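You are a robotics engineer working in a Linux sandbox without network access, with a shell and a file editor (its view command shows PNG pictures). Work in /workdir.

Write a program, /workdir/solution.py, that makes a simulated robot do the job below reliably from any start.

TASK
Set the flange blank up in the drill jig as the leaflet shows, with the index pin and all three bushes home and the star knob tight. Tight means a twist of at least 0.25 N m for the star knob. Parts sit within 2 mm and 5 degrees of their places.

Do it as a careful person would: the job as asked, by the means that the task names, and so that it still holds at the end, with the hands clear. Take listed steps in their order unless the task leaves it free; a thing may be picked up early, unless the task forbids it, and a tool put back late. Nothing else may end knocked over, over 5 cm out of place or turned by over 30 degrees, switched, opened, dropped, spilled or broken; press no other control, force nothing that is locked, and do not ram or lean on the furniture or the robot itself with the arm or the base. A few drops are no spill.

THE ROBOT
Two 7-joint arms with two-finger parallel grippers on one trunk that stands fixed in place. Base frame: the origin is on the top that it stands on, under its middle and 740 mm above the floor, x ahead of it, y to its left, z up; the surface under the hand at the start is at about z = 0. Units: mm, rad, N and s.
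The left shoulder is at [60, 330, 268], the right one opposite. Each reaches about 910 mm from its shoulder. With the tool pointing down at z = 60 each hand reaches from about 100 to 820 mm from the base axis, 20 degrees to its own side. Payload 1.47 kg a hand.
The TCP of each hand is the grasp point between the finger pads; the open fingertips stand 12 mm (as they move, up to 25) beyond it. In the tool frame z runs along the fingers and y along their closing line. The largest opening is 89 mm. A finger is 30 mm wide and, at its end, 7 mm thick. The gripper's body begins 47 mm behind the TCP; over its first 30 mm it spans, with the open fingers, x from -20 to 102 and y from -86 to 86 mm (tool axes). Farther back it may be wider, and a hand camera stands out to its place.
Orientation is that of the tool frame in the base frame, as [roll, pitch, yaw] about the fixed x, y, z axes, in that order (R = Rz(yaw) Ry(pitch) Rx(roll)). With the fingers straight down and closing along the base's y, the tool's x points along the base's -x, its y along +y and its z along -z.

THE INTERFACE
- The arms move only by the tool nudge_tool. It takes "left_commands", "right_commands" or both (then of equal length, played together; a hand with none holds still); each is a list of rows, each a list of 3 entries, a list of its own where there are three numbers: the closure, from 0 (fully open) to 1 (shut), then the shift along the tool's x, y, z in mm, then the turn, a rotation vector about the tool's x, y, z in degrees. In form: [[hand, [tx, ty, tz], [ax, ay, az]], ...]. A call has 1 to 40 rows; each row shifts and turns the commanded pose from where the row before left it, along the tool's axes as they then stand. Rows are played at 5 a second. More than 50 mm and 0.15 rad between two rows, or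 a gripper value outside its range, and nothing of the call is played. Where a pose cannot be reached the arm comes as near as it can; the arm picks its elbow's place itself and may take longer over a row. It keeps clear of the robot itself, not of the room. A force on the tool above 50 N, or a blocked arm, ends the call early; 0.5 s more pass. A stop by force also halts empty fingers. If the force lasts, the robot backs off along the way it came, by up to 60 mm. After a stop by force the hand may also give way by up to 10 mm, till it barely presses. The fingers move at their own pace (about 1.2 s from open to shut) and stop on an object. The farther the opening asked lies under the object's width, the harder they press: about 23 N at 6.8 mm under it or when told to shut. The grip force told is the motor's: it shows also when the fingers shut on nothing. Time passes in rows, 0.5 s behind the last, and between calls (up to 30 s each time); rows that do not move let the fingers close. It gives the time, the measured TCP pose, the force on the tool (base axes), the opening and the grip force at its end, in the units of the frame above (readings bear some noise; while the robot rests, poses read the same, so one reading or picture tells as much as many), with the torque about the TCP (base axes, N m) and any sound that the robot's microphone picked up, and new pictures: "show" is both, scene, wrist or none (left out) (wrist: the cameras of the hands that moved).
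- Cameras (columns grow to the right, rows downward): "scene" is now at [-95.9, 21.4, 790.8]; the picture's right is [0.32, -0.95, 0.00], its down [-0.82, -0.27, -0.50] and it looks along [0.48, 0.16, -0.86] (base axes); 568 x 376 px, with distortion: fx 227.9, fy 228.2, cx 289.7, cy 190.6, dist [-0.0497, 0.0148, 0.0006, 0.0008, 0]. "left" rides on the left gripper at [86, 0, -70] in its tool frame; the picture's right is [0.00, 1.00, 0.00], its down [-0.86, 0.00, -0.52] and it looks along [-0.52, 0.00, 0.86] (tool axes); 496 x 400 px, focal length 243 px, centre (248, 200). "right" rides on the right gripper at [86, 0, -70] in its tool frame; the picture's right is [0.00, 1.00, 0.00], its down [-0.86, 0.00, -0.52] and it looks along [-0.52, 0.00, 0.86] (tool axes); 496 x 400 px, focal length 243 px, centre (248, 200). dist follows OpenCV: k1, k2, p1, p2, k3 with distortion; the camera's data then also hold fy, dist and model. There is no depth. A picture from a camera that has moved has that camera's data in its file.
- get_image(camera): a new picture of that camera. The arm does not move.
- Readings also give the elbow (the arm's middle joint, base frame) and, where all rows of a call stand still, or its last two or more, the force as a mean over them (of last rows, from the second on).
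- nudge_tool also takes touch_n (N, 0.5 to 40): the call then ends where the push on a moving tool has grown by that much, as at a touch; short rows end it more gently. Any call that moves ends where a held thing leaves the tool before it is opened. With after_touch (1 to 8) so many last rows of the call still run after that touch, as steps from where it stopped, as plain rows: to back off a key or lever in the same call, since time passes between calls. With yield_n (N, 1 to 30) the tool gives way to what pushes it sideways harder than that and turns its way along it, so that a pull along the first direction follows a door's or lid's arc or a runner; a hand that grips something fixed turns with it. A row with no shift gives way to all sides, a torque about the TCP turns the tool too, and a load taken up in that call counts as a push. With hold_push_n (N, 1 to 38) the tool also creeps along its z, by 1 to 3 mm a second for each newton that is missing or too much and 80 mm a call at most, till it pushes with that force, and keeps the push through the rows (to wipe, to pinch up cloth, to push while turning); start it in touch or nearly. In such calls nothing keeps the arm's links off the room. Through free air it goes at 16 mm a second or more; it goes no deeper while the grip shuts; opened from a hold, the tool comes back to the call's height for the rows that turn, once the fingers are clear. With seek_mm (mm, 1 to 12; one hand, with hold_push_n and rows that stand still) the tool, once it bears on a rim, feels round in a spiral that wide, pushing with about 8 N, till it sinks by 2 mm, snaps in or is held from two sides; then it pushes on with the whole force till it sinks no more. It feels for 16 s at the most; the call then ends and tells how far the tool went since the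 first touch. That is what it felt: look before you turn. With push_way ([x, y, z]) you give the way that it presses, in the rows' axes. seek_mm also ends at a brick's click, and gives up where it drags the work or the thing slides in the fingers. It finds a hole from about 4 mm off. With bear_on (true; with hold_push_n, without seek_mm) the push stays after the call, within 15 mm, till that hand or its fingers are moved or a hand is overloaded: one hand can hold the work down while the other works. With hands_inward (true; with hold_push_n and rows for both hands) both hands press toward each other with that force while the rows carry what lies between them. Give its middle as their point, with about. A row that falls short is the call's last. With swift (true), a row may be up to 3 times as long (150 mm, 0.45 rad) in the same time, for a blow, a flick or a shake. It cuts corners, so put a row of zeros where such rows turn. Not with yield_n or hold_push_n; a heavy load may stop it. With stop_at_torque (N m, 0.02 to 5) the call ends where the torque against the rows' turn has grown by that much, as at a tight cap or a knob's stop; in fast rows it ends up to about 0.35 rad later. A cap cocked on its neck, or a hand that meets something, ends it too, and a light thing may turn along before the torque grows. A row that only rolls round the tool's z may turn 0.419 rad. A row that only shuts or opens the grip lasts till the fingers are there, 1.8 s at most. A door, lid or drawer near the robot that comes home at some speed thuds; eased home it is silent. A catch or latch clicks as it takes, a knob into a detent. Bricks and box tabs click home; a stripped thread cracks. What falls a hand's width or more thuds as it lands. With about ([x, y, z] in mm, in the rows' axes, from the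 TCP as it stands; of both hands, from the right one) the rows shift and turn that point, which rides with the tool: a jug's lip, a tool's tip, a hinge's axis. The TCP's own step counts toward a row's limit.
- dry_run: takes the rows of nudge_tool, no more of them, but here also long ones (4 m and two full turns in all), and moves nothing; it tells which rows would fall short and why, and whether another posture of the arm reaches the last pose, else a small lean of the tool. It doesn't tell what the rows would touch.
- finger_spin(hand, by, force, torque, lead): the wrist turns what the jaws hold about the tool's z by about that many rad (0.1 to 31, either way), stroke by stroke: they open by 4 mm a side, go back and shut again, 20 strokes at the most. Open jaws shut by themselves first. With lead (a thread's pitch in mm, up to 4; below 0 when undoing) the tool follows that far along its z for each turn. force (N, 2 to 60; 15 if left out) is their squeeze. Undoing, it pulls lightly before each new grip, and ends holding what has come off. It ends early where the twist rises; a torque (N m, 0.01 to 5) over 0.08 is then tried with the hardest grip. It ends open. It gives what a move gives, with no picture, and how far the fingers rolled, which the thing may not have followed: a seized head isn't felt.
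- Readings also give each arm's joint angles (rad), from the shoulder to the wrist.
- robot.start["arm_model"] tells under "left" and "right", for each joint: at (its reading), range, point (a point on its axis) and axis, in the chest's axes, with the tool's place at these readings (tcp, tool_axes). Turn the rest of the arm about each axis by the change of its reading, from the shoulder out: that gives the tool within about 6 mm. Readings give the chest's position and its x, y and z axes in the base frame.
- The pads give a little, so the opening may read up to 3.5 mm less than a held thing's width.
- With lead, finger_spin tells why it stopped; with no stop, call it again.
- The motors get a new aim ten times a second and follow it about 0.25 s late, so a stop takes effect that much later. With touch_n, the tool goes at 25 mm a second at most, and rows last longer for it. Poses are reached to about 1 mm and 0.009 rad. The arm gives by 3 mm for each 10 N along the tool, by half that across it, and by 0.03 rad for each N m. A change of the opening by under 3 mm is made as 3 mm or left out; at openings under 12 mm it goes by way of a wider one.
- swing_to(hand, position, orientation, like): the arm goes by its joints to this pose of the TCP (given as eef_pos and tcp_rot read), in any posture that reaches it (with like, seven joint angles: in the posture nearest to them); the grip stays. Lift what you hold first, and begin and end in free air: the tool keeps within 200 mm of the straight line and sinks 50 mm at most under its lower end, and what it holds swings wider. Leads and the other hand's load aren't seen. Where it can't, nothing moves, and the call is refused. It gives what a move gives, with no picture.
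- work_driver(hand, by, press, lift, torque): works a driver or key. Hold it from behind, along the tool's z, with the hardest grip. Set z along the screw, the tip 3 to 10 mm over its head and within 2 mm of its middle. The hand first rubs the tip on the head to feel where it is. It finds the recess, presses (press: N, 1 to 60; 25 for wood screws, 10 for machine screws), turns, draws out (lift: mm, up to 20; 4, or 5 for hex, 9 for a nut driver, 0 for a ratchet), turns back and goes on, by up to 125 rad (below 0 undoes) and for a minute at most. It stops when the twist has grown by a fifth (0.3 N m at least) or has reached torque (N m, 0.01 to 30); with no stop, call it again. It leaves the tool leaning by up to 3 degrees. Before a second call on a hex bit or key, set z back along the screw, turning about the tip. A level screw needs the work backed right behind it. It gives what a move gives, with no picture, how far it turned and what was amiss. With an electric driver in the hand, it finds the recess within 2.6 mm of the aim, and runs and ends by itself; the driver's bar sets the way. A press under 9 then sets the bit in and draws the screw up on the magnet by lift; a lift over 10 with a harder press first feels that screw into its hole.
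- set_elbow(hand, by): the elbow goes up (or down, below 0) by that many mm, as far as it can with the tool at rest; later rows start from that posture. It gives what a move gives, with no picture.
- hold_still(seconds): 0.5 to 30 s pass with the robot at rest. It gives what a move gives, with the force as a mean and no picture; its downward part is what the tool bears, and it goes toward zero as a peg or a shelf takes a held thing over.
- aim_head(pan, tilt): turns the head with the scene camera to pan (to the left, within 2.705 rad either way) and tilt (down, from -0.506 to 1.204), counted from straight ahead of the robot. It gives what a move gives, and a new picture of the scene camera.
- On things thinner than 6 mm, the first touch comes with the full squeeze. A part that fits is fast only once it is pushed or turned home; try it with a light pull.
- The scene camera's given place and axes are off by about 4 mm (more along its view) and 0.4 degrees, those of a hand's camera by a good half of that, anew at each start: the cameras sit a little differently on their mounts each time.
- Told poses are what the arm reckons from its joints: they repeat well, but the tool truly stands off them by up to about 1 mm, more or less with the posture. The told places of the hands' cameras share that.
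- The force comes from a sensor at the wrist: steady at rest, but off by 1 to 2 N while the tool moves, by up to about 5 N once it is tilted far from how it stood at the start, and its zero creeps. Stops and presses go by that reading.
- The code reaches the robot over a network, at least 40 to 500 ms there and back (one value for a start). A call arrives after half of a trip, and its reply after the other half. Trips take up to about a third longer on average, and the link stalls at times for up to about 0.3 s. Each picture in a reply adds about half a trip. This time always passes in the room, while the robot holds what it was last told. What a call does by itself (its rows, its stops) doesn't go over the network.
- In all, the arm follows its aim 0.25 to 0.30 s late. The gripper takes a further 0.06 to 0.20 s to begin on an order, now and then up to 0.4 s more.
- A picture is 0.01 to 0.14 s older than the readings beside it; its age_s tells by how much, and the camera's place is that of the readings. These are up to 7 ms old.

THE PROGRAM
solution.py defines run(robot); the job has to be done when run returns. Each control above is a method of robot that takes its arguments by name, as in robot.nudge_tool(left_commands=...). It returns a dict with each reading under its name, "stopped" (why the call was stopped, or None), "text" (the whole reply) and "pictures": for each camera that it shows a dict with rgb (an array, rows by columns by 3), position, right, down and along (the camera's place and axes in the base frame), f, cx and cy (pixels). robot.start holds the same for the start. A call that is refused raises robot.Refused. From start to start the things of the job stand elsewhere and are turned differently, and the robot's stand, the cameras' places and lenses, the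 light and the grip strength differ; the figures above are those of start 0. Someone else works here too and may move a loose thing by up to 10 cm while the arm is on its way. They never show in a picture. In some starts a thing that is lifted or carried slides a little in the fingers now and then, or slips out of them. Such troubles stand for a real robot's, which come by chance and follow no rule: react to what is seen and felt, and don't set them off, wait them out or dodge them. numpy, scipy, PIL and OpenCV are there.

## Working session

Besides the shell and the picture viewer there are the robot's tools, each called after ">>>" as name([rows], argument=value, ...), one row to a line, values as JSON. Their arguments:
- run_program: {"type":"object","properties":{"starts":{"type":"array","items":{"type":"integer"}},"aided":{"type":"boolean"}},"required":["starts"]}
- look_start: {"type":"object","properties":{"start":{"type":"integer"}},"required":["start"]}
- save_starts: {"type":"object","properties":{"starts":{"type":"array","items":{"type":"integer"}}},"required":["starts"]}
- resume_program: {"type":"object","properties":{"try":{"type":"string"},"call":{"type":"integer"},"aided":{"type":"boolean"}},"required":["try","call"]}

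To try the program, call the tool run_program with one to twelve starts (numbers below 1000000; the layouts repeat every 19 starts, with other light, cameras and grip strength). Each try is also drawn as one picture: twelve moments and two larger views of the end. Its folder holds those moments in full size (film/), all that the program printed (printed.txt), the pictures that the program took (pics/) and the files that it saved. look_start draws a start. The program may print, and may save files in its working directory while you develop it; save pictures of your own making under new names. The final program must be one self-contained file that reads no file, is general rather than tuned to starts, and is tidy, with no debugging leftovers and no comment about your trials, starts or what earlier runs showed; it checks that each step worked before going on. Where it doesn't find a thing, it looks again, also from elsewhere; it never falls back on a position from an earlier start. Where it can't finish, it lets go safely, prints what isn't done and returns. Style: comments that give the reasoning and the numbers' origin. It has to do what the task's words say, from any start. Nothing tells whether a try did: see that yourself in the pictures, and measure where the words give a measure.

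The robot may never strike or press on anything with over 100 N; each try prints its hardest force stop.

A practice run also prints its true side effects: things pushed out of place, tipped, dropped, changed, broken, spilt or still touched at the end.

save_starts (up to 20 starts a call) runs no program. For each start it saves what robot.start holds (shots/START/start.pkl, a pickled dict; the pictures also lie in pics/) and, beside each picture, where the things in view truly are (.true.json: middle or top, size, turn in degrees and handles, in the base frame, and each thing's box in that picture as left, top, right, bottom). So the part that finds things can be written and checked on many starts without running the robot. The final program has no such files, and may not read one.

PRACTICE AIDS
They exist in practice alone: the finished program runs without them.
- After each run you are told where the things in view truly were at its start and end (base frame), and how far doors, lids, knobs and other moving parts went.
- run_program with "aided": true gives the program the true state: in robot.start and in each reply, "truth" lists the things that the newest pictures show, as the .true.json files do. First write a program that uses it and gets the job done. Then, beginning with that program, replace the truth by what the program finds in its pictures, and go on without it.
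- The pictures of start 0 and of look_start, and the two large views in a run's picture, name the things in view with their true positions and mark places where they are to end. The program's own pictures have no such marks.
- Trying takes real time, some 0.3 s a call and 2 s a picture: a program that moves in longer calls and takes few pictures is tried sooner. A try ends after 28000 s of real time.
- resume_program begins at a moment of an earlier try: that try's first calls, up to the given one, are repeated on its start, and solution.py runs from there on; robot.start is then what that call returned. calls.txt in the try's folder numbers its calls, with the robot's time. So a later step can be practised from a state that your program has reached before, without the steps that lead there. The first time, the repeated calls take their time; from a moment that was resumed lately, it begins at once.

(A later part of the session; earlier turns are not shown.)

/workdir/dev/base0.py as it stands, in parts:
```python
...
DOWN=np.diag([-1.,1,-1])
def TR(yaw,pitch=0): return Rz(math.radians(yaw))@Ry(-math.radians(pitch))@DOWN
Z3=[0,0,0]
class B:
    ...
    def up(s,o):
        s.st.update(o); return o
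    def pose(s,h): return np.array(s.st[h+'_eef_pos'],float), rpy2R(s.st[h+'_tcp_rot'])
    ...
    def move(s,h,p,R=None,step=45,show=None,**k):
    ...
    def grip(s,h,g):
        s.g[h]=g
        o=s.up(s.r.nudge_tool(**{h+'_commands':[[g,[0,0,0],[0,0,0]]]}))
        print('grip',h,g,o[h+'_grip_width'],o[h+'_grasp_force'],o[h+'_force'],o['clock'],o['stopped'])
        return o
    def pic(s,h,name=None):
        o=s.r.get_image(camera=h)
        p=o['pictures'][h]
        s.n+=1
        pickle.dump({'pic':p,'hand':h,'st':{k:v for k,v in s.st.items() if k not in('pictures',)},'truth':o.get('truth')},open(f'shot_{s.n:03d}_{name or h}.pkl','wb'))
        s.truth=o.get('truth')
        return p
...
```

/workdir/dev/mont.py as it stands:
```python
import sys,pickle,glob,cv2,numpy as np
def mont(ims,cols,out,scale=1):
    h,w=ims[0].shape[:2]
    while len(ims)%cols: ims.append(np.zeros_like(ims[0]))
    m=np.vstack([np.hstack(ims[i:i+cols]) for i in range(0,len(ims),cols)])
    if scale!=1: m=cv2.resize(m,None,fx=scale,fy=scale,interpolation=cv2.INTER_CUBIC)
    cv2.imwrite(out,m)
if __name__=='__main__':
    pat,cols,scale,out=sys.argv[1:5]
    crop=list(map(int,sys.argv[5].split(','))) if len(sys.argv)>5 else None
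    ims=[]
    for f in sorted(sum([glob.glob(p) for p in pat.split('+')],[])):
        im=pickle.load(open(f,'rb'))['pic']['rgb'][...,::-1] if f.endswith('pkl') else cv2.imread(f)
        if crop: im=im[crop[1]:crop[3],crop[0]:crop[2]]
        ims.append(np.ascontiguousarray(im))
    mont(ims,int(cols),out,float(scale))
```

View /workdir/pics/a.png

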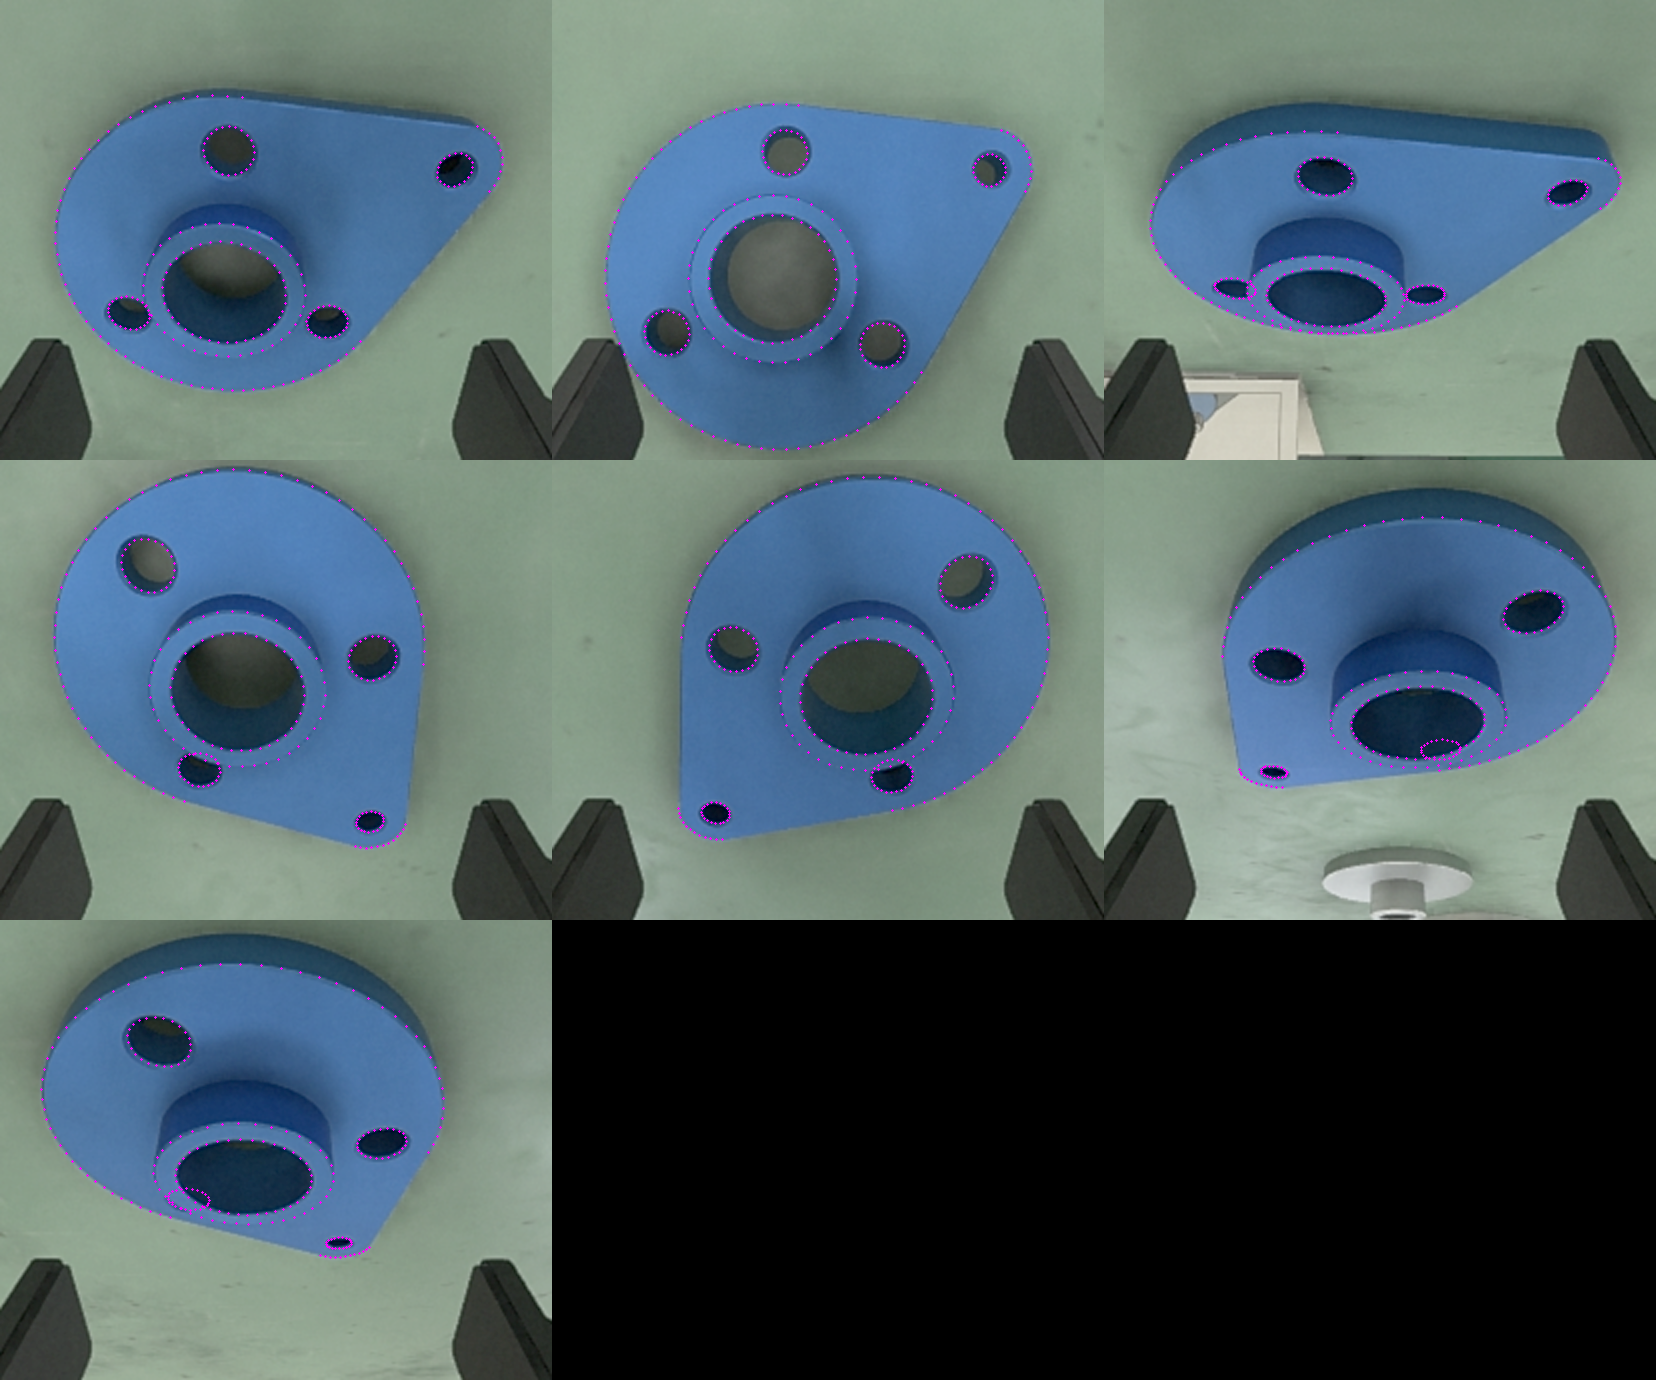

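View /workdir/pics/b.png

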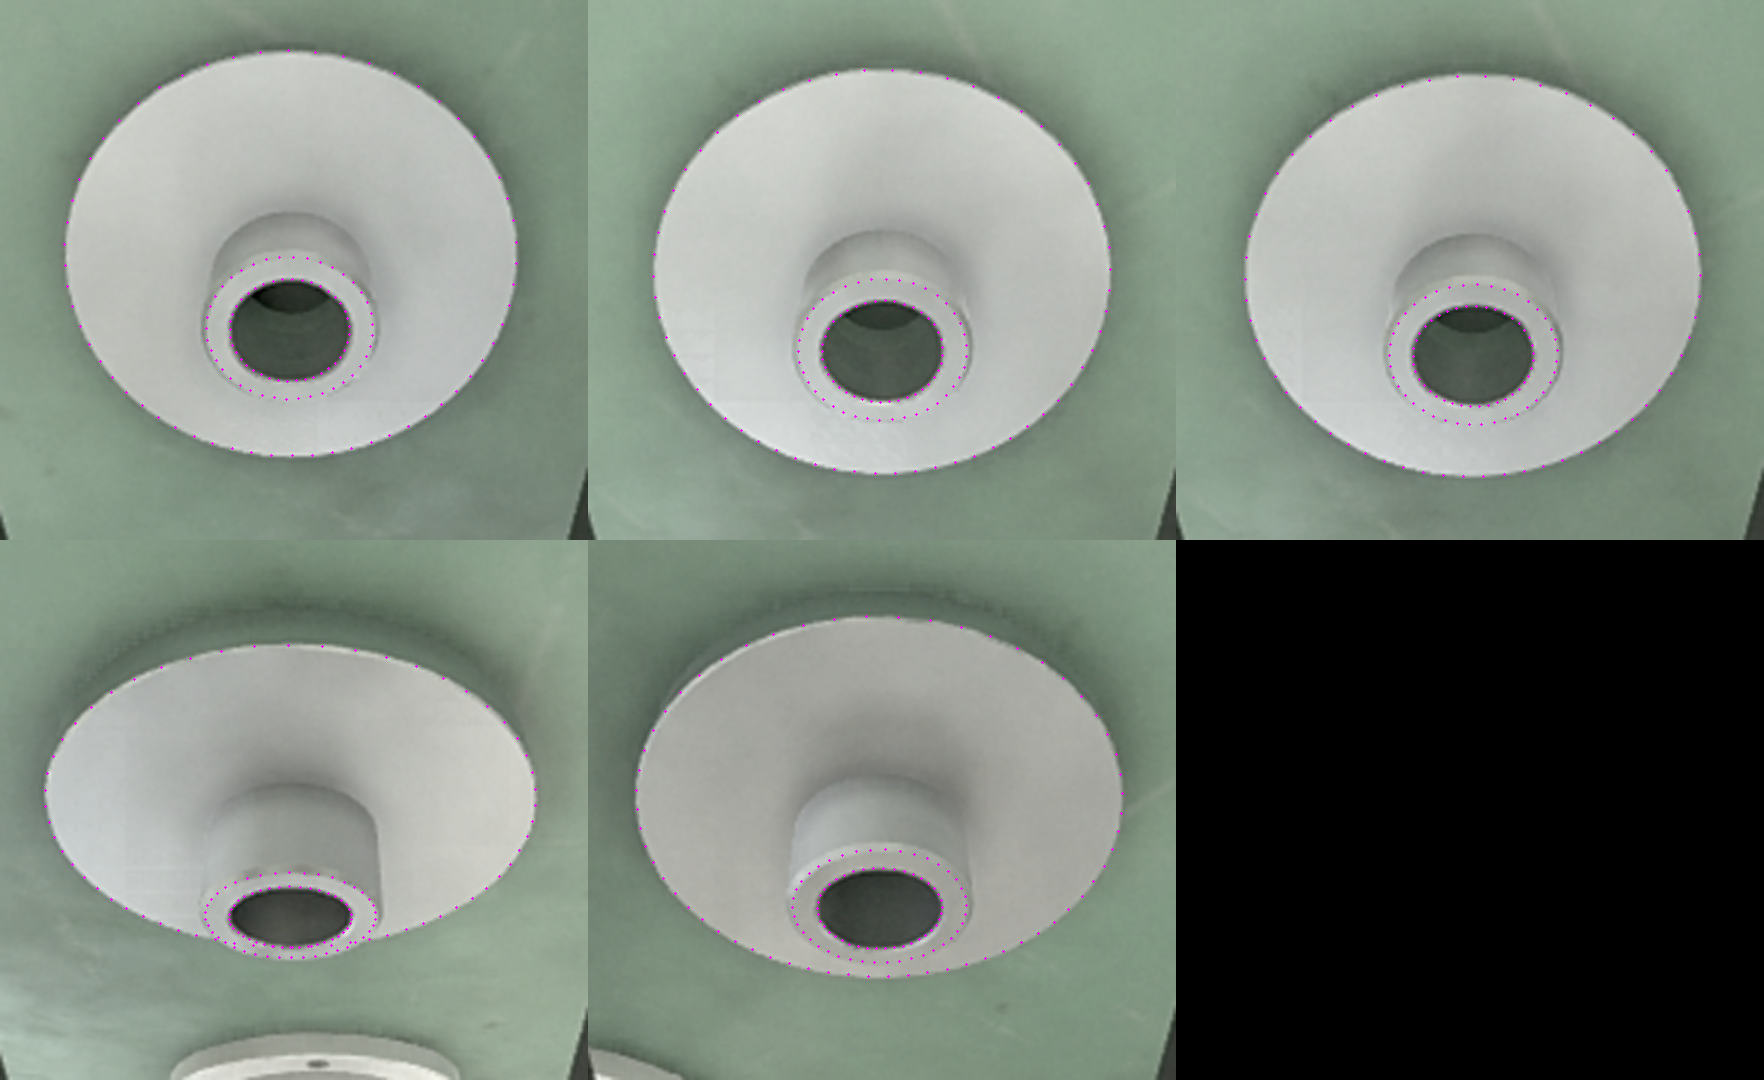

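View /workdir/pics/c.png

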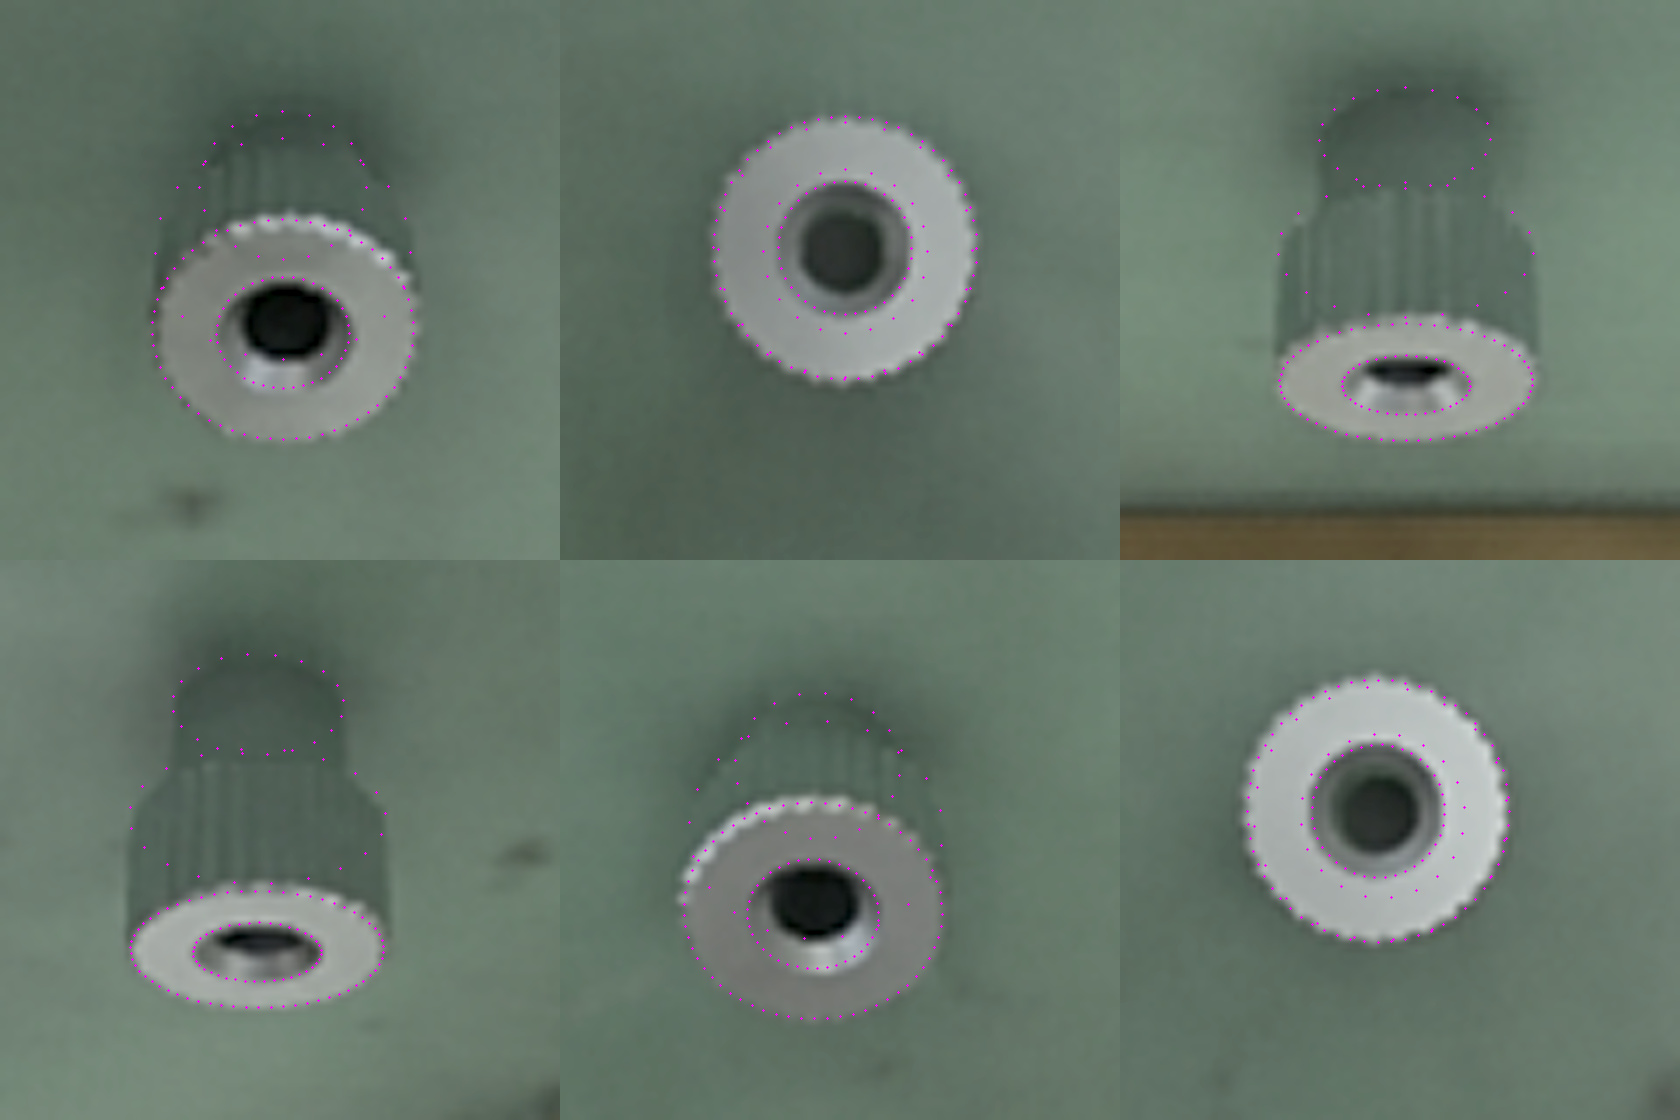

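```bash
cd /workdir; cat dev/base0.py > solution.py; cat >> solution.py <<'EOF'
def tip(w): return 12+math.sqrt(55**2-(w/2-9)**2)-42.04
def run(robot):
    b=B(robot); J=np.array([390.,50]); truth=robot.start['truth']
    def where(n,i=0):
        return [t for t in truth if t['name']==n][i]
    def show(o,n): print('   TRUTH',[(t['centre'],t['yaw'],t['tilt']) for t in o.get('truth',[]) if t['name']==n])
    def pick(h,xy,yaw,w,ztip,name):
        R=TR(yaw); b.g[h]=1-(w+22)/89
        b.move(h,[*xy,150],R); b.move(h,[*xy,ztip+tip(w)+45],R); b.pic(h,name+'_over')
        b.move(h,[*xy,ztip+tip(w)],R,step=10,touch_n=4); b.pic(h,name+'_around')
        b.grip(h,1); b.move(h,[*xy,150],R); b.pic(h,name+'_held')
    def put(h,xy,yaw,w,ztip,z0,name,lift):
        R=TR(yaw); z=z0+ztip+tip(w)
        b.move(h,[*xy,max(150,z+lift+5)],R); b.move(h,[*xy,z+lift],R); b.pic(h,name+'_hover')
        o=b.move(h,[*xy,z-3],R,step=3,touch_n=5); print('  short by',b.pose(h)[0][2]-z)
        b.pic(h,name+'_down')
        if b.pose(h)[0][2]-z>2:
            o=b.up(robot.nudge_tool(**{h+'_commands':[[1,Z3,Z3]]*5},hold_push_n=8,seek_mm=4)); print(o['text'][-500:]); b.cmd[h]=b.pose(h)
            print('  short by',b.pose(h)[0][2]-z, b.pose(h)[0][:2]-xy)
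        if name=='knob': return
        b.grip(h,1-(w+10)/89); b.move(h,[*xy,150],R); b.pic(h,name+'_after'); print('   TRUTH',[(t['name'],t['centre'],t['yaw'],t['tilt']) for t in b.truth if np.hypot(*(t['centre'][:2]-J))<90])
    b.move('right',[330,-400,300],DOWN)
    pick('left',where('flange blank')['centre'][:2],0,36,12,'blank'); put('left',J,0,36,12,24,'blank',62)
    t=where('jig plate'); a=math.radians(t['yaw']); c=np.array(t['centre'][:2])-16.5*np.array([math.cos(a),math.sin(a)])
    b.move('left',[*c,150],TR(70))
    pick('left',c,140,48,13.5,'plate'); b.move('left',[*J,170],TR(50)); put('left',J,140-(t['yaw']+90),48,13.5,34,'plate',52)
    b.move('left',[350,450,300],DOWN)
    pick('right',where('index pin')['centre'][:2],0,18,28,'pin'); put('right',J+[0,-74],0,18,28,22,'pin',32)
    for i,(a,yaw) in enumerate([(90,-90),(-30,-30),(210,30)]):
        pick('right',where('drill bush',i)['centre'][:2],0,20,12.5,'bush'); a=math.radians(a)
        put('right',J+39*np.array([math.cos(a),math.sin(a)]),yaw,20,12.5,35,'bush',20)
    pick('right',where('clamp washer')['centre'][:2],0,46,1.5,'washer'); put('right',J,0,46,1.5,60,'washer',28)
    pick('right',where('star knob')['centre'][:2],0,42,12,'knob'); put('right',J,0,42,12,80,'knob',10)
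EOF
```

```text
(no output)
```

>>> run_program(starts=[12], aided=true)

```text
start 12: the program ran to its end; ended at 218 s after 134 calls; force stops 0; side effects: dj knob is still touched; picture: runs/008_start12/film.png
truly, at the start (base frame, mm): flange blank middle [298.0, 191.0, 15.0], turned 10.0 degrees; jig plate middle [456.0, 239.0, 13.0], turned 90.0 degrees; drill bush middle [311.0, -136.0, 12.0], turned 9.0 degrees; drill bush middle [479.0, -408.0, 12.0], turned 73.0 degrees; drill bush middle [373.0, -193.0, 12.0], turned 151.0 degrees; index pin middle [325.0, -237.0, 22.0], turned -147.0 degrees; clamp washer middle [290.0, -27.0, 5.0], turned -37.0 degrees; star knob middle [484.0, -42.0, 14.0], turned -162.0 degrees; bush block middle [460.0, -220.0, 11.0], turned -90.0 degrees; flange jig leaflet middle [679.0, 50.0, 133.0], turned -90.0 degrees
truly, at the end (base frame, mm): flange blank middle [390.0, 50.0, 41.0], turned 11.0 degrees; jig plate middle [390.0, 33.0, 49.0], turned -90.0 degrees; drill bush middle [390.0, 89.0, 48.0], turned -80.0 degrees; drill bush middle [500.0, -343.0, 10.0], turned 65.0 degrees; drill bush middle [356.0, 30.0, 48.0], turned -178.0 degrees; index pin middle [390.0, -24.0, 44.0], turned -140.0 degrees; clamp washer middle [390.0, 49.0, 67.0], turned -39.0 degrees; star knob middle [390.0, 50.0, 94.0], turned -164.0 degrees; flange jig leaflet middle [679.0, 50.0, 133.0], turned -90.0 degrees; bush block middle [460.0, -220.0, 11.0], turned -90.0 degrees
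 0.0016] None [-0.6, 0.2, -1.5] 45.6 t 178.3
move right [390.   50.  112.6] err [ 0.   0.3 -0.7] [-0.0016 -0.      0.0016] None [-0.1, -0.2, -0.9] 45.6 t 179.4
move right [390.   50.   81.6] err [0.3 1.3 5.2] [-0.0016 -0.      0.0016] stopped in row 11 (right hand): the force on the tool changed by as much as was asked; the commanded pose now lies on the row's line, as far along as the tool got [-0.5, -0.3, 0.7] 45.6 t 182.7
  short by 2.1516554121111966
.9]
right_mean force: [-0.34, -0.26, 6.05]
right_ft_torque: [0.24, 0.05, -0.03]
right_grip_width: 45.6
right_grasp_force: 27.8
right_joint angles: [2.948, -0.674, -1.977, 2.042, -0.785, 0.96, -1.728]
right_elbow: [265.2, -321.0, 484.0]
right joints allow a turn about the tool's z of: [4.887, -1.571]
the right tool went since the first touch: [0.1, -0.9, -0.9]
chest position: [-0.1, -0.1, 268.1]
chest axes: [[1.0, 0.0, 0.0001], [0.0, 1.0, 0.0], [-0.0001, 0.0, 1.0]]
head pan, tilt: [-0.134, 1.037]
  short by 1.0516554121112023 [0.6 0.5]
grip right 0.3707865168539326 56.0 0.0 [-0.1, -0.1, -0.2] 202.4 None
move right [390.  50. 150.] err [-1.5 -1.8 -2.7] [-0.0046  0.     -0.0016] None [-0.3, 0.6, 0.0] 56.0 t 203.5
   TRUTH [('flange blank', [390.0, 50.0, 41.0], 11.0, 0), ('jig plate', [390.0, 33.0, 49.0], -90.0, 0), ('drill bush', [390.0, 89.0, 48.0], -80.0, 0), ('drill bush', [356.0, 30.0, 48.0], -178.0, 0), ('index pin', [390.0, -24.0, 44.0], -140.0, 0), ('clamp washer', [390.0, 49.0, 67.0], -39.0, 0)]
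move right [484. -42. 150.] err [ 1.2 -0.3  0.9] [-0.0036  0.002  -0.0016] None [-0.8, 0.4, -0.3] 64.0 t 205.1
move right [484.  -42.   80.6] err [ 0.3 -0.1  0.6] [-0.0066  0.002  -0.0016] None [-0.7, 0.2, -0.1] 64.0 t 206.2
move right [484.  -42.   35.6] err [ 0.2 -0.3  0.8] [-0.0066  0.     -0.0016] None [-0.3, 0.1, 0.0] 64.0 t 209.0
grip right 1 42.8 27.6 [-0.4, -0.2, 0.3] 211.6 None
move right [484. -42. 150.] err [ 1.  -1.1  0.4] [-0.0066  0.     -0.0036] None [-0.4, 0.0, -0.6] 42.8 t 212.9
move right [390.  50. 150.] err [ 1.7 -0.6  0.1] [-0.0066  0.     -0.0036] None [-0.1, -0.3, -0.6] 42.8 t 214.5
move right [390.   50.  125.6] err [ 0.7 -0.2  0.2] [-0.0066  0.     -0.0016] None [-0.6, -0.1, -0.6] 42.8 t 215.4
move right [390.   50.  112.6] err [0.2 0.8 3.9] [-0.0046  0.     -0.0016] stopped in row 5 (right hand): the force on the tool changed by as much as was asked; the commanded pose now lies on the row's line, as far along as the tool got [-0.6, 0.2, 0.7] 42.8 t 217.5
  short by 0.8650523987214171
```

```bash
cd /workdir; grep -vE "^(left_|right_(eef|tcp|ft|grip|grasp|joint|elbow)|chest|head|right joints)" runs/008_start12/printed.txt | sed 's/the force on the tool changed.*tool got/TOUCH/' | cut -c1-260 | grep -E "TOUCH|short|grip|TRUTH|went|mean|stopped"; python3 dev/mont.py 'runs/008_start12/shot*.pkl' 6 1.35 pics/a.png 128,130,368,350; ls runs/008_start12/*.pkl | wc -l
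```

```text
grip left 1 35.6 27.7 [0.2, 0.1, 0.0] 9.8 None
move left [390.   50.   57.2] err [-0.6 -0.2  5.1] [ 0.0006 -0.     -0.0006] stopped in row 22 (left hand): TOUCH [0.0, -0.1, -1.9] 35.6 t 20.9
  short by 2.081360134997844
right_mean force: [0.04, -0.09, -0.12]
the left tool went since the first touch: [0.3, 0.5, -1.3]
  short by 0.6813601349978455 [0.1 0.2]
grip left 0.4831460674157303 46.1 0.0 [0.1, 0.0, 0.0] 40.2 None
   TRUTH [('flange blank', [390.0, 50.0, 41.0], 10.0, 0)]
grip left 1 47.6 27.1 [-0.1, 0.4, 0.2] 53.1 None
move left [390.   50.   67.4] err [ 0.3 -0.2  6. ] [ 0.0008  0.0019 -0.0055] stopped in row 19 (left hand): TOUCH [0.1, 0.7, -2.2] 47.6 t 68.0
  short by 3.024973778708187
the left tool went since the first touch: [0.3, 0.9, -1.1]
stopped in row 5 (left hand): it sank and bears again, or is held from two sides; the commanded pose is now the measured one
  short by 1.8249737787081841 [1.2 0.3]
grip left 0.348314606741573 58.0 0.1 [-0.1, -0.1, 0.1] 80.1 None
   TRUTH [('flange blank', [390.0, 50.0, 41.0], 10.0, 0), ('jig plate', [390.0, 34.0, 49.0], -92.0, 0)]
grip right 1 17.2 27.9 [-0.2, 0.6, -0.2] 92.8 None
move right [390. -24.  72.] err [0.3 0.8 1.9] [-0.0036  0.002   0.0016] stopped in row 12 (right hand): TOUCH [1.0, 0.0, 1.1] 17.2 t 100.8
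  short by -1.0600000000000023
grip right 0.6853932584269663 28.0 0.1 [-0.4, 0.0, 0.0] 102.4 None
   TRUTH [('flange blank', [390.0, 50.0, 41.0], 10.0, 0), ('jig plate', [390.0, 33.0, 49.0], -90.0, 0), ('index pin', [390.0, -24.0, 44.0], -145.0, 0)]
grip right 1 20.0 28.7 [0.2, -0.2, 0.1] 111.0 None
move right [390.   89.   69.5] err [ 1.3  0.1 14.2] [-0.002   0.0004  0.0002] stopped in row 5 (right hand): TOUCH [-0.3, 0.0, 0.1] 20.0 t 119.0
  short by 11.249091660529913
the right tool went since the first touch: [-1.4, 1.3, -10.1]
stopped in row 5 (right hand): it sank and bears again, or is held from two sides; the commanded pose is now the measured one
  short by 1.1490916605299049 [0.3 1.9]
grip right 0.6629213483146068 30.0 0.0 [0.1, 0.0, 0.1] 125.3 None
   TRUTH [('flange blank', [390.0, 50.0, 41.0], 10.0, 0), ('jig plate', [390.0, 33.0, 49.0], -90.0, 0), ('drill bush', [391.0, 89.0, 48.0], -80.0, 0), ('index pin', [390.0, -24.0, 44.0], -142.0, 0)]
grip right 1 20.0 27.9 [0.0, -0.3, 0.1] 135.7 None
move right [423.8  30.5 150. ] err [  54.7 -434.2    0.5] [0.0011 0.0018 0.524 ] stopped in row 1 (right hand): the held thing left the tool; the commanded pose is now the measured one [0.0, 0.0, -0.1] 0.0 t 137.9
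move right [423.8  30.5  69.5] err [0.7 0.5 3.4] [-0.0014  0.0008  0.002 ] stopped in row 8 (right hand): TOUCH [0.1, 0.1, 0.3] 0.0 t 143.6
  short by 0.4490916605299162
grip right 0.6629213483146068 30.0 0.1 [0.2, -0.2, 1.8] 145.4 None
   TRUTH [('flange blank', [390.0, 50.0, 41.0], 10.0, 0), ('jig plate', [390.0, 34.0, 49.0], -90.0, 0), ('drill bush', [390.0, 89.0, 48.0], -80.0, 0), ('index pin', [390.0, -24.0, 44.0], -141.0, 0)]
grip right 1 20.0 27.6 [-0.2, 0.0, -0.1] 154.4 None
move right [356.2  30.5  69.5] err [-1.5  0.1 13.4] [-0.0004 -0.0025 -0.004 ] stopped in row 5 (right hand): TOUCH [-0.2, -0.6, 0.8] 20.0 t 161.2
  short by 10.449091660529916
the right tool went since the first touch: [-0.8, -1.1, -9.1]
stopped in row 5 (right hand): it sank and bears again, or is held from two sides; the commanded pose is now the measured one
  short by 1.4490916605299162 [-2.02500925 -1.        ]
grip right 0.6629213483146068 29.5 0.0 [-0.2, 0.2, -0.1] 165.8 None
   TRUTH [('flange blank', [390.0, 50.0, 41.0], 11.0, 0), ('jig plate', [390.0, 33.0, 49.0], -90.0, 0), ('drill bush', [390.0, 89.0, 48.0], -80.0, 0), ('drill bush', [356.0, 30.0, 48.0], -178.0, 0), ('index pin', [390.0, -24.0, 44.0], -140.0, 0)]
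grip right 1 45.6 27.8 [-0.9, -0.6, 3.4] 175.1 None
move right [390.   50.   81.6] err [0.3 1.3 5.2] [-0.0016 -0.      0.0016] stopped in row 11 (right hand): TOUCH [-0.5, -0.3, 0.7] 45.6 t 182.7
  short by 2.1516554121111966
right_mean force: [-0.34, -0.26, 6.05]
the right tool went since the first touch: [0.1, -0.9, -0.9]
  short by 1.0516554121112023 [0.6 0.5]
grip right 0.3707865168539326 56.0 0.0 [-0.1, -0.1, -0.2] 202.4 None
   TRUTH [('flange blank', [390.0, 50.0, 41.0], 11.0, 0), ('jig plate', [390.0, 33.0, 49.0], -90.0, 0), ('drill bush', [390.0, 89.0, 48.0], -80.0, 0), ('drill bush', [356.0, 30.0, 48.0], -178.0, 0), ('index pin', [390.0, -24.0, 44.0], -140.0, 0), ('clamp washe
grip right 1 42.8 27.6 [-0.4, -0.2, 0.3] 211.6 None
move right [390.   50.  112.6] err [0.2 0.8 3.9] [-0.0046  0.     -0.0016] stopped in row 5 (right hand): TOUCH [-0.6, 0.2, 0.7] 42.8 t 217.5
  short by 0.8650523987214171
47
```

View /workdir/pics/a.png

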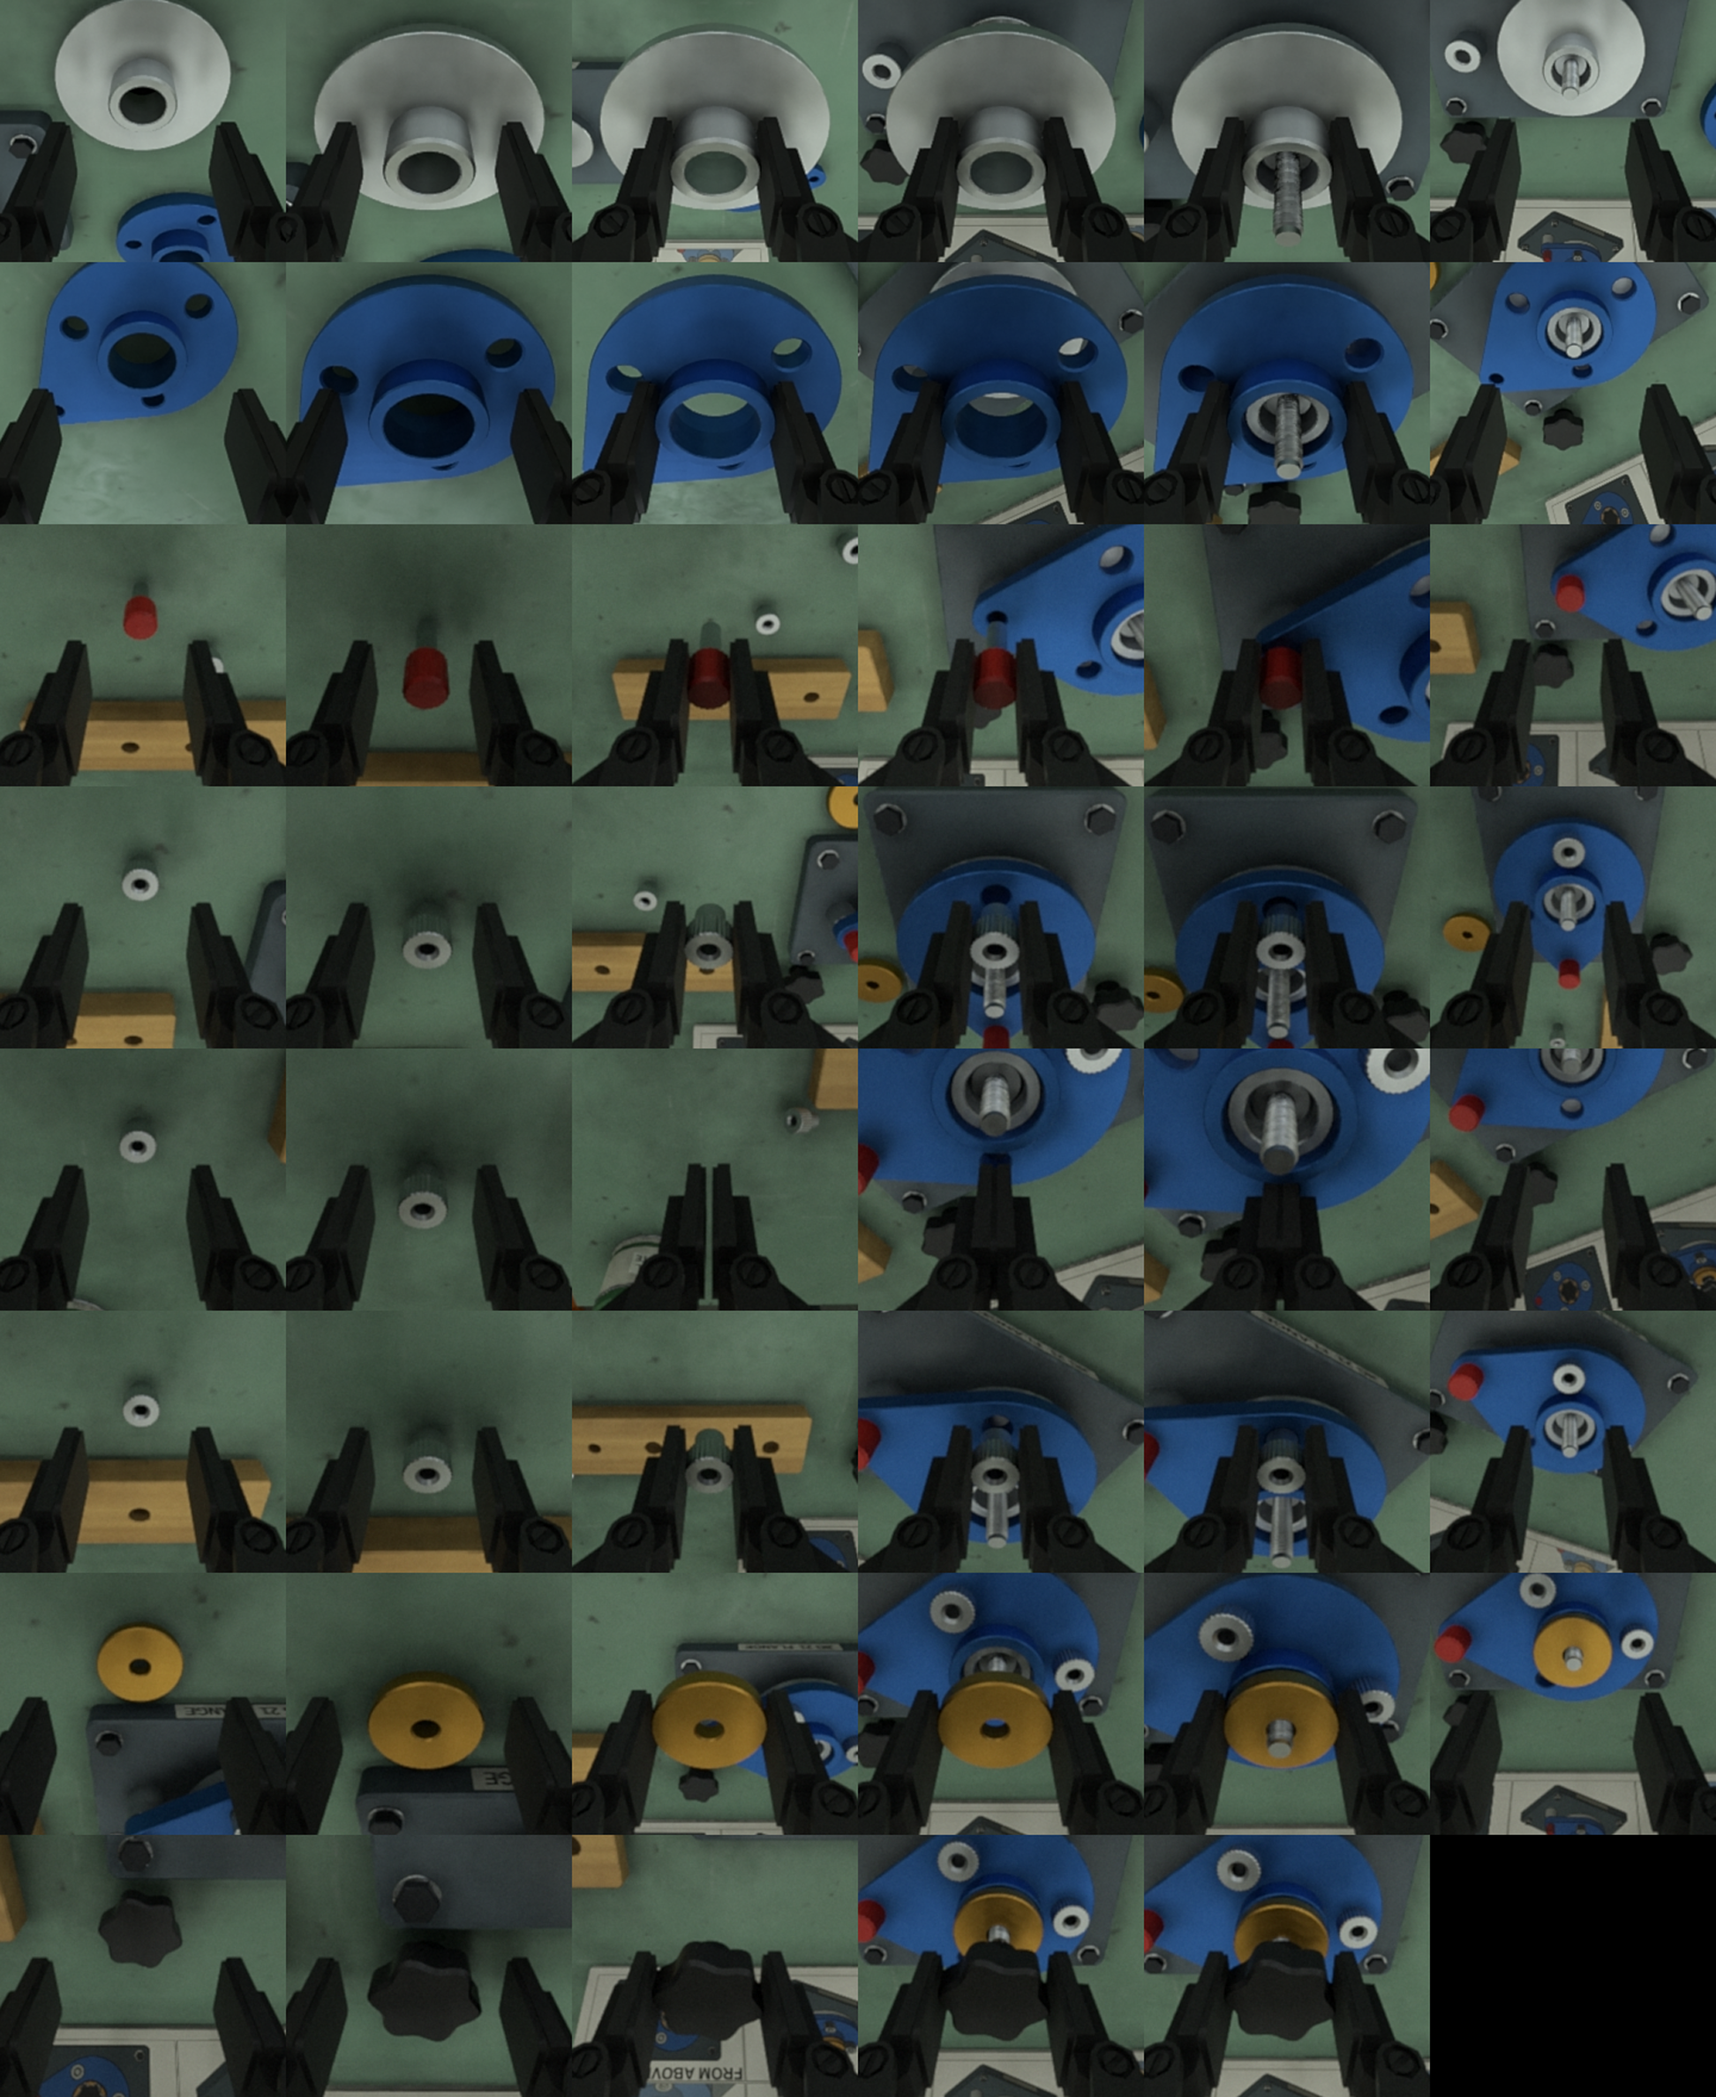

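```bash
cd /workdir; tail -3 runs/008_start12/calls.txt; cat dev/base0.py > solution.py; cat >> solution.py <<'EOF'
def run(robot):
    b=B(robot); h='right'
    def sh(o):
        b.up(o); b.cmd[h]=b.pose(h)
        print({k:v for k,v in o.items() if k not in('pictures','text','truth') and not k.startswith(('left','chest','head'))})
    sh(robot.nudge_tool(right_commands=[[1,Z3,Z3]]*4,hold_push_n=4))
    sh(robot.nudge_tool(right_commands=[[1,Z3,[0,0,20]]]*9,hold_push_n=4,stop_at_torque=0.15))
    b.pic(h); print([t for t in b.truth if t['name']=='star knob'])
    for i in range(4):
        o=robot.finger_spin(hand=h,by=20,force=20,torque=0.45,lead=1.5); sh(o)
        b.pic(h); print([t for t in b.truth if t['name']=='star knob'])
    b.g[h]=0.3
    b.grip(h,1)
    for i in range(4):
        sh(robot.nudge_tool(right_commands=[[1,Z3,[0,0,1]]]*5+[[1,Z3,Z3]]*2,stop_at_torque=0.4))
        b.pic(h); print([t for t in b.truth if t['name']=='star knob'])
    b.grip(h,0.2); b.move(h,[390,50,200])
EOF
```

```text
132 215.6 s get_image
133 217.5 s nudge_tool
134 217.7 s get_image
```

>>> resume_program(try="008_start12", call=134, aided=true)

```text
start 12: the program ran to its end; ended at 403 s after 22 calls; force stops 0; side effects: none; picture: runs/009_start12/film.png
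truly, at the start (base frame, mm): flange blank middle [298.0, 191.0, 15.0], turned 10.0 degrees; jig plate middle [456.0, 239.0, 13.0], turned 90.0 degrees; drill bush middle [311.0, -136.0, 12.0], turned 9.0 degrees; drill bush middle [479.0, -408.0, 12.0], turned 73.0 degrees; drill bush middle [373.0, -193.0, 12.0], turned 151.0 degrees; index pin middle [325.0, -237.0, 22.0], turned -147.0 degrees; clamp washer middle [290.0, -27.0, 5.0], turned -37.0 degrees; star knob middle [484.0, -42.0, 14.0], turned -162.0 degrees; bush block middle [460.0, -220.0, 11.0], turned -90.0 degrees; flange jig leaflet middle [679.0, 50.0, 133.0], turned -90.0 degrees
truly, at the end (base frame, mm): flange blank middle [390.0, 50.0, 41.0], turned 11.0 degrees; jig plate middle [390.0, 33.0, 49.0], turned -90.0 degrees; drill bush middle [390.0, 89.0, 48.0], turned -80.0 degrees; drill bush middle [500.0, -343.0, 10.0], turned 65.0 degrees; drill bush middle [356.0, 30.0, 48.0], turned -178.0 degrees; index pin middle [390.0, -24.0, 44.0], turned -140.0 degrees; clamp washer middle [390.0, 49.0, 66.0], turned -39.0 degrees; star knob middle [390.0, 50.0, 85.0], turned 170.0 degrees; flange jig leaflet middle [679.0, 50.0, 133.0], turned -90.0 degrees; bush block middle [460.0, -220.0, 11.0], turned -90.0 degrees
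d': 'stopped in row 3 (right hand): the torque grew by the amount asked; the commanded pose is now the measured one', 'clock': 396.4, 'right_eef_pos': [390.2, 50.9, 107.1], 'right_tcp_rot': [3.14, -0.009, 0.873], 'right_force': [-1.2, 1.1, -0.3], 'right_ft_torque': [-0.5, -0.28, -0.15], 'right_grip_width': 39.2, 'right_grasp_force': 28.1, 'right_joint angles': [2.834, -0.831, -1.778, 2.014, -0.934, 1.124, 0.609], 'right_elbow': [288.9, -349.0, 458.0], "right joints allow a turn about the tool's z of": [2.618, -3.84], 'stopped in row 3 (right hand)': 'the torque grew by the amount asked; the commanded pose is now the measured one'}
[{'name': 'star knob', 'centre': [390.0, 50.0, 85.0], 'size': [44.0, 40.0, 28.0], 'yaw': 171.0, 'tilt': 0, 'foot_top_z': [71.0, 99.0]}]
{'stopped': 'stopped in row 3 (right hand): the torque grew by the amount asked; the commanded pose is now the measured one', 'clock': 397.8, 'right_eef_pos': [390.1, 50.9, 107.1], 'right_tcp_rot': [3.138, -0.01, 0.873], 'right_force': [-1.5, 1.3, -0.5], 'right_ft_torque': [-0.48, -0.37, -0.11], 'right_grip_width': 39.2, 'right_grasp_force': 27.9, 'right_joint angles': [2.834, -0.831, -1.778, 2.014, -0.934, 1.122, 0.609], 'right_elbow': [288.9, -349.0, 458.0], "right joints allow a turn about the tool's z of": [2.618, -3.84], 'stopped in row 3 (right hand)': 'the torque grew by the amount asked; the commanded pose is now the measured one'}
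[{'name': 'star knob', 'centre': [390.0, 50.0, 85.0], 'size': [44.0, 40.0, 28.0], 'yaw': 171.0, 'tilt': 0, 'foot_top_z': [71.0, 99.0]}]
{'stopped': 'stopped in row 4 (right hand): the torque grew by the amount asked; the commanded pose is now the measured one', 'clock': 399.4, 'right_eef_pos': [390.1, 50.9, 107.0], 'right_tcp_rot': [3.138, -0.01, 0.864], 'right_force': [-0.9, -2.1, 0.4], 'right_ft_torque': [0.54, 0.15, 0.09], 'right_grip_width': 39.2, 'right_grasp_force': 28.6, 'right_joint angles': [2.836, -0.829, -1.78, 2.014, -0.934, 1.121, 0.616], 'right_elbow': [288.1, -348.2, 457.9], "right joints allow a turn about the tool's z of": [2.618, -3.84], 'stopped in row 4 (right hand)': 'the torque grew by the amount asked; the commanded pose is now the measured one'}
[{'name': 'star knob', 'centre': [390.0, 50.0, 85.0], 'size': [44.0, 40.0, 28.0], 'yaw': 170.0, 'tilt': 0, 'foot_top_z': [71.0, 99.0]}]
grip right 0.2 70.8 0.1 [-0.9, 0.2, -0.6] 401.2 None
move right [390  50 200] err [-0.5 -0.1  0.1] [ 0.0015 -0.0013  0.003 ] None [-1.0, 0.3, -0.6] 70.8 t 402.5
```

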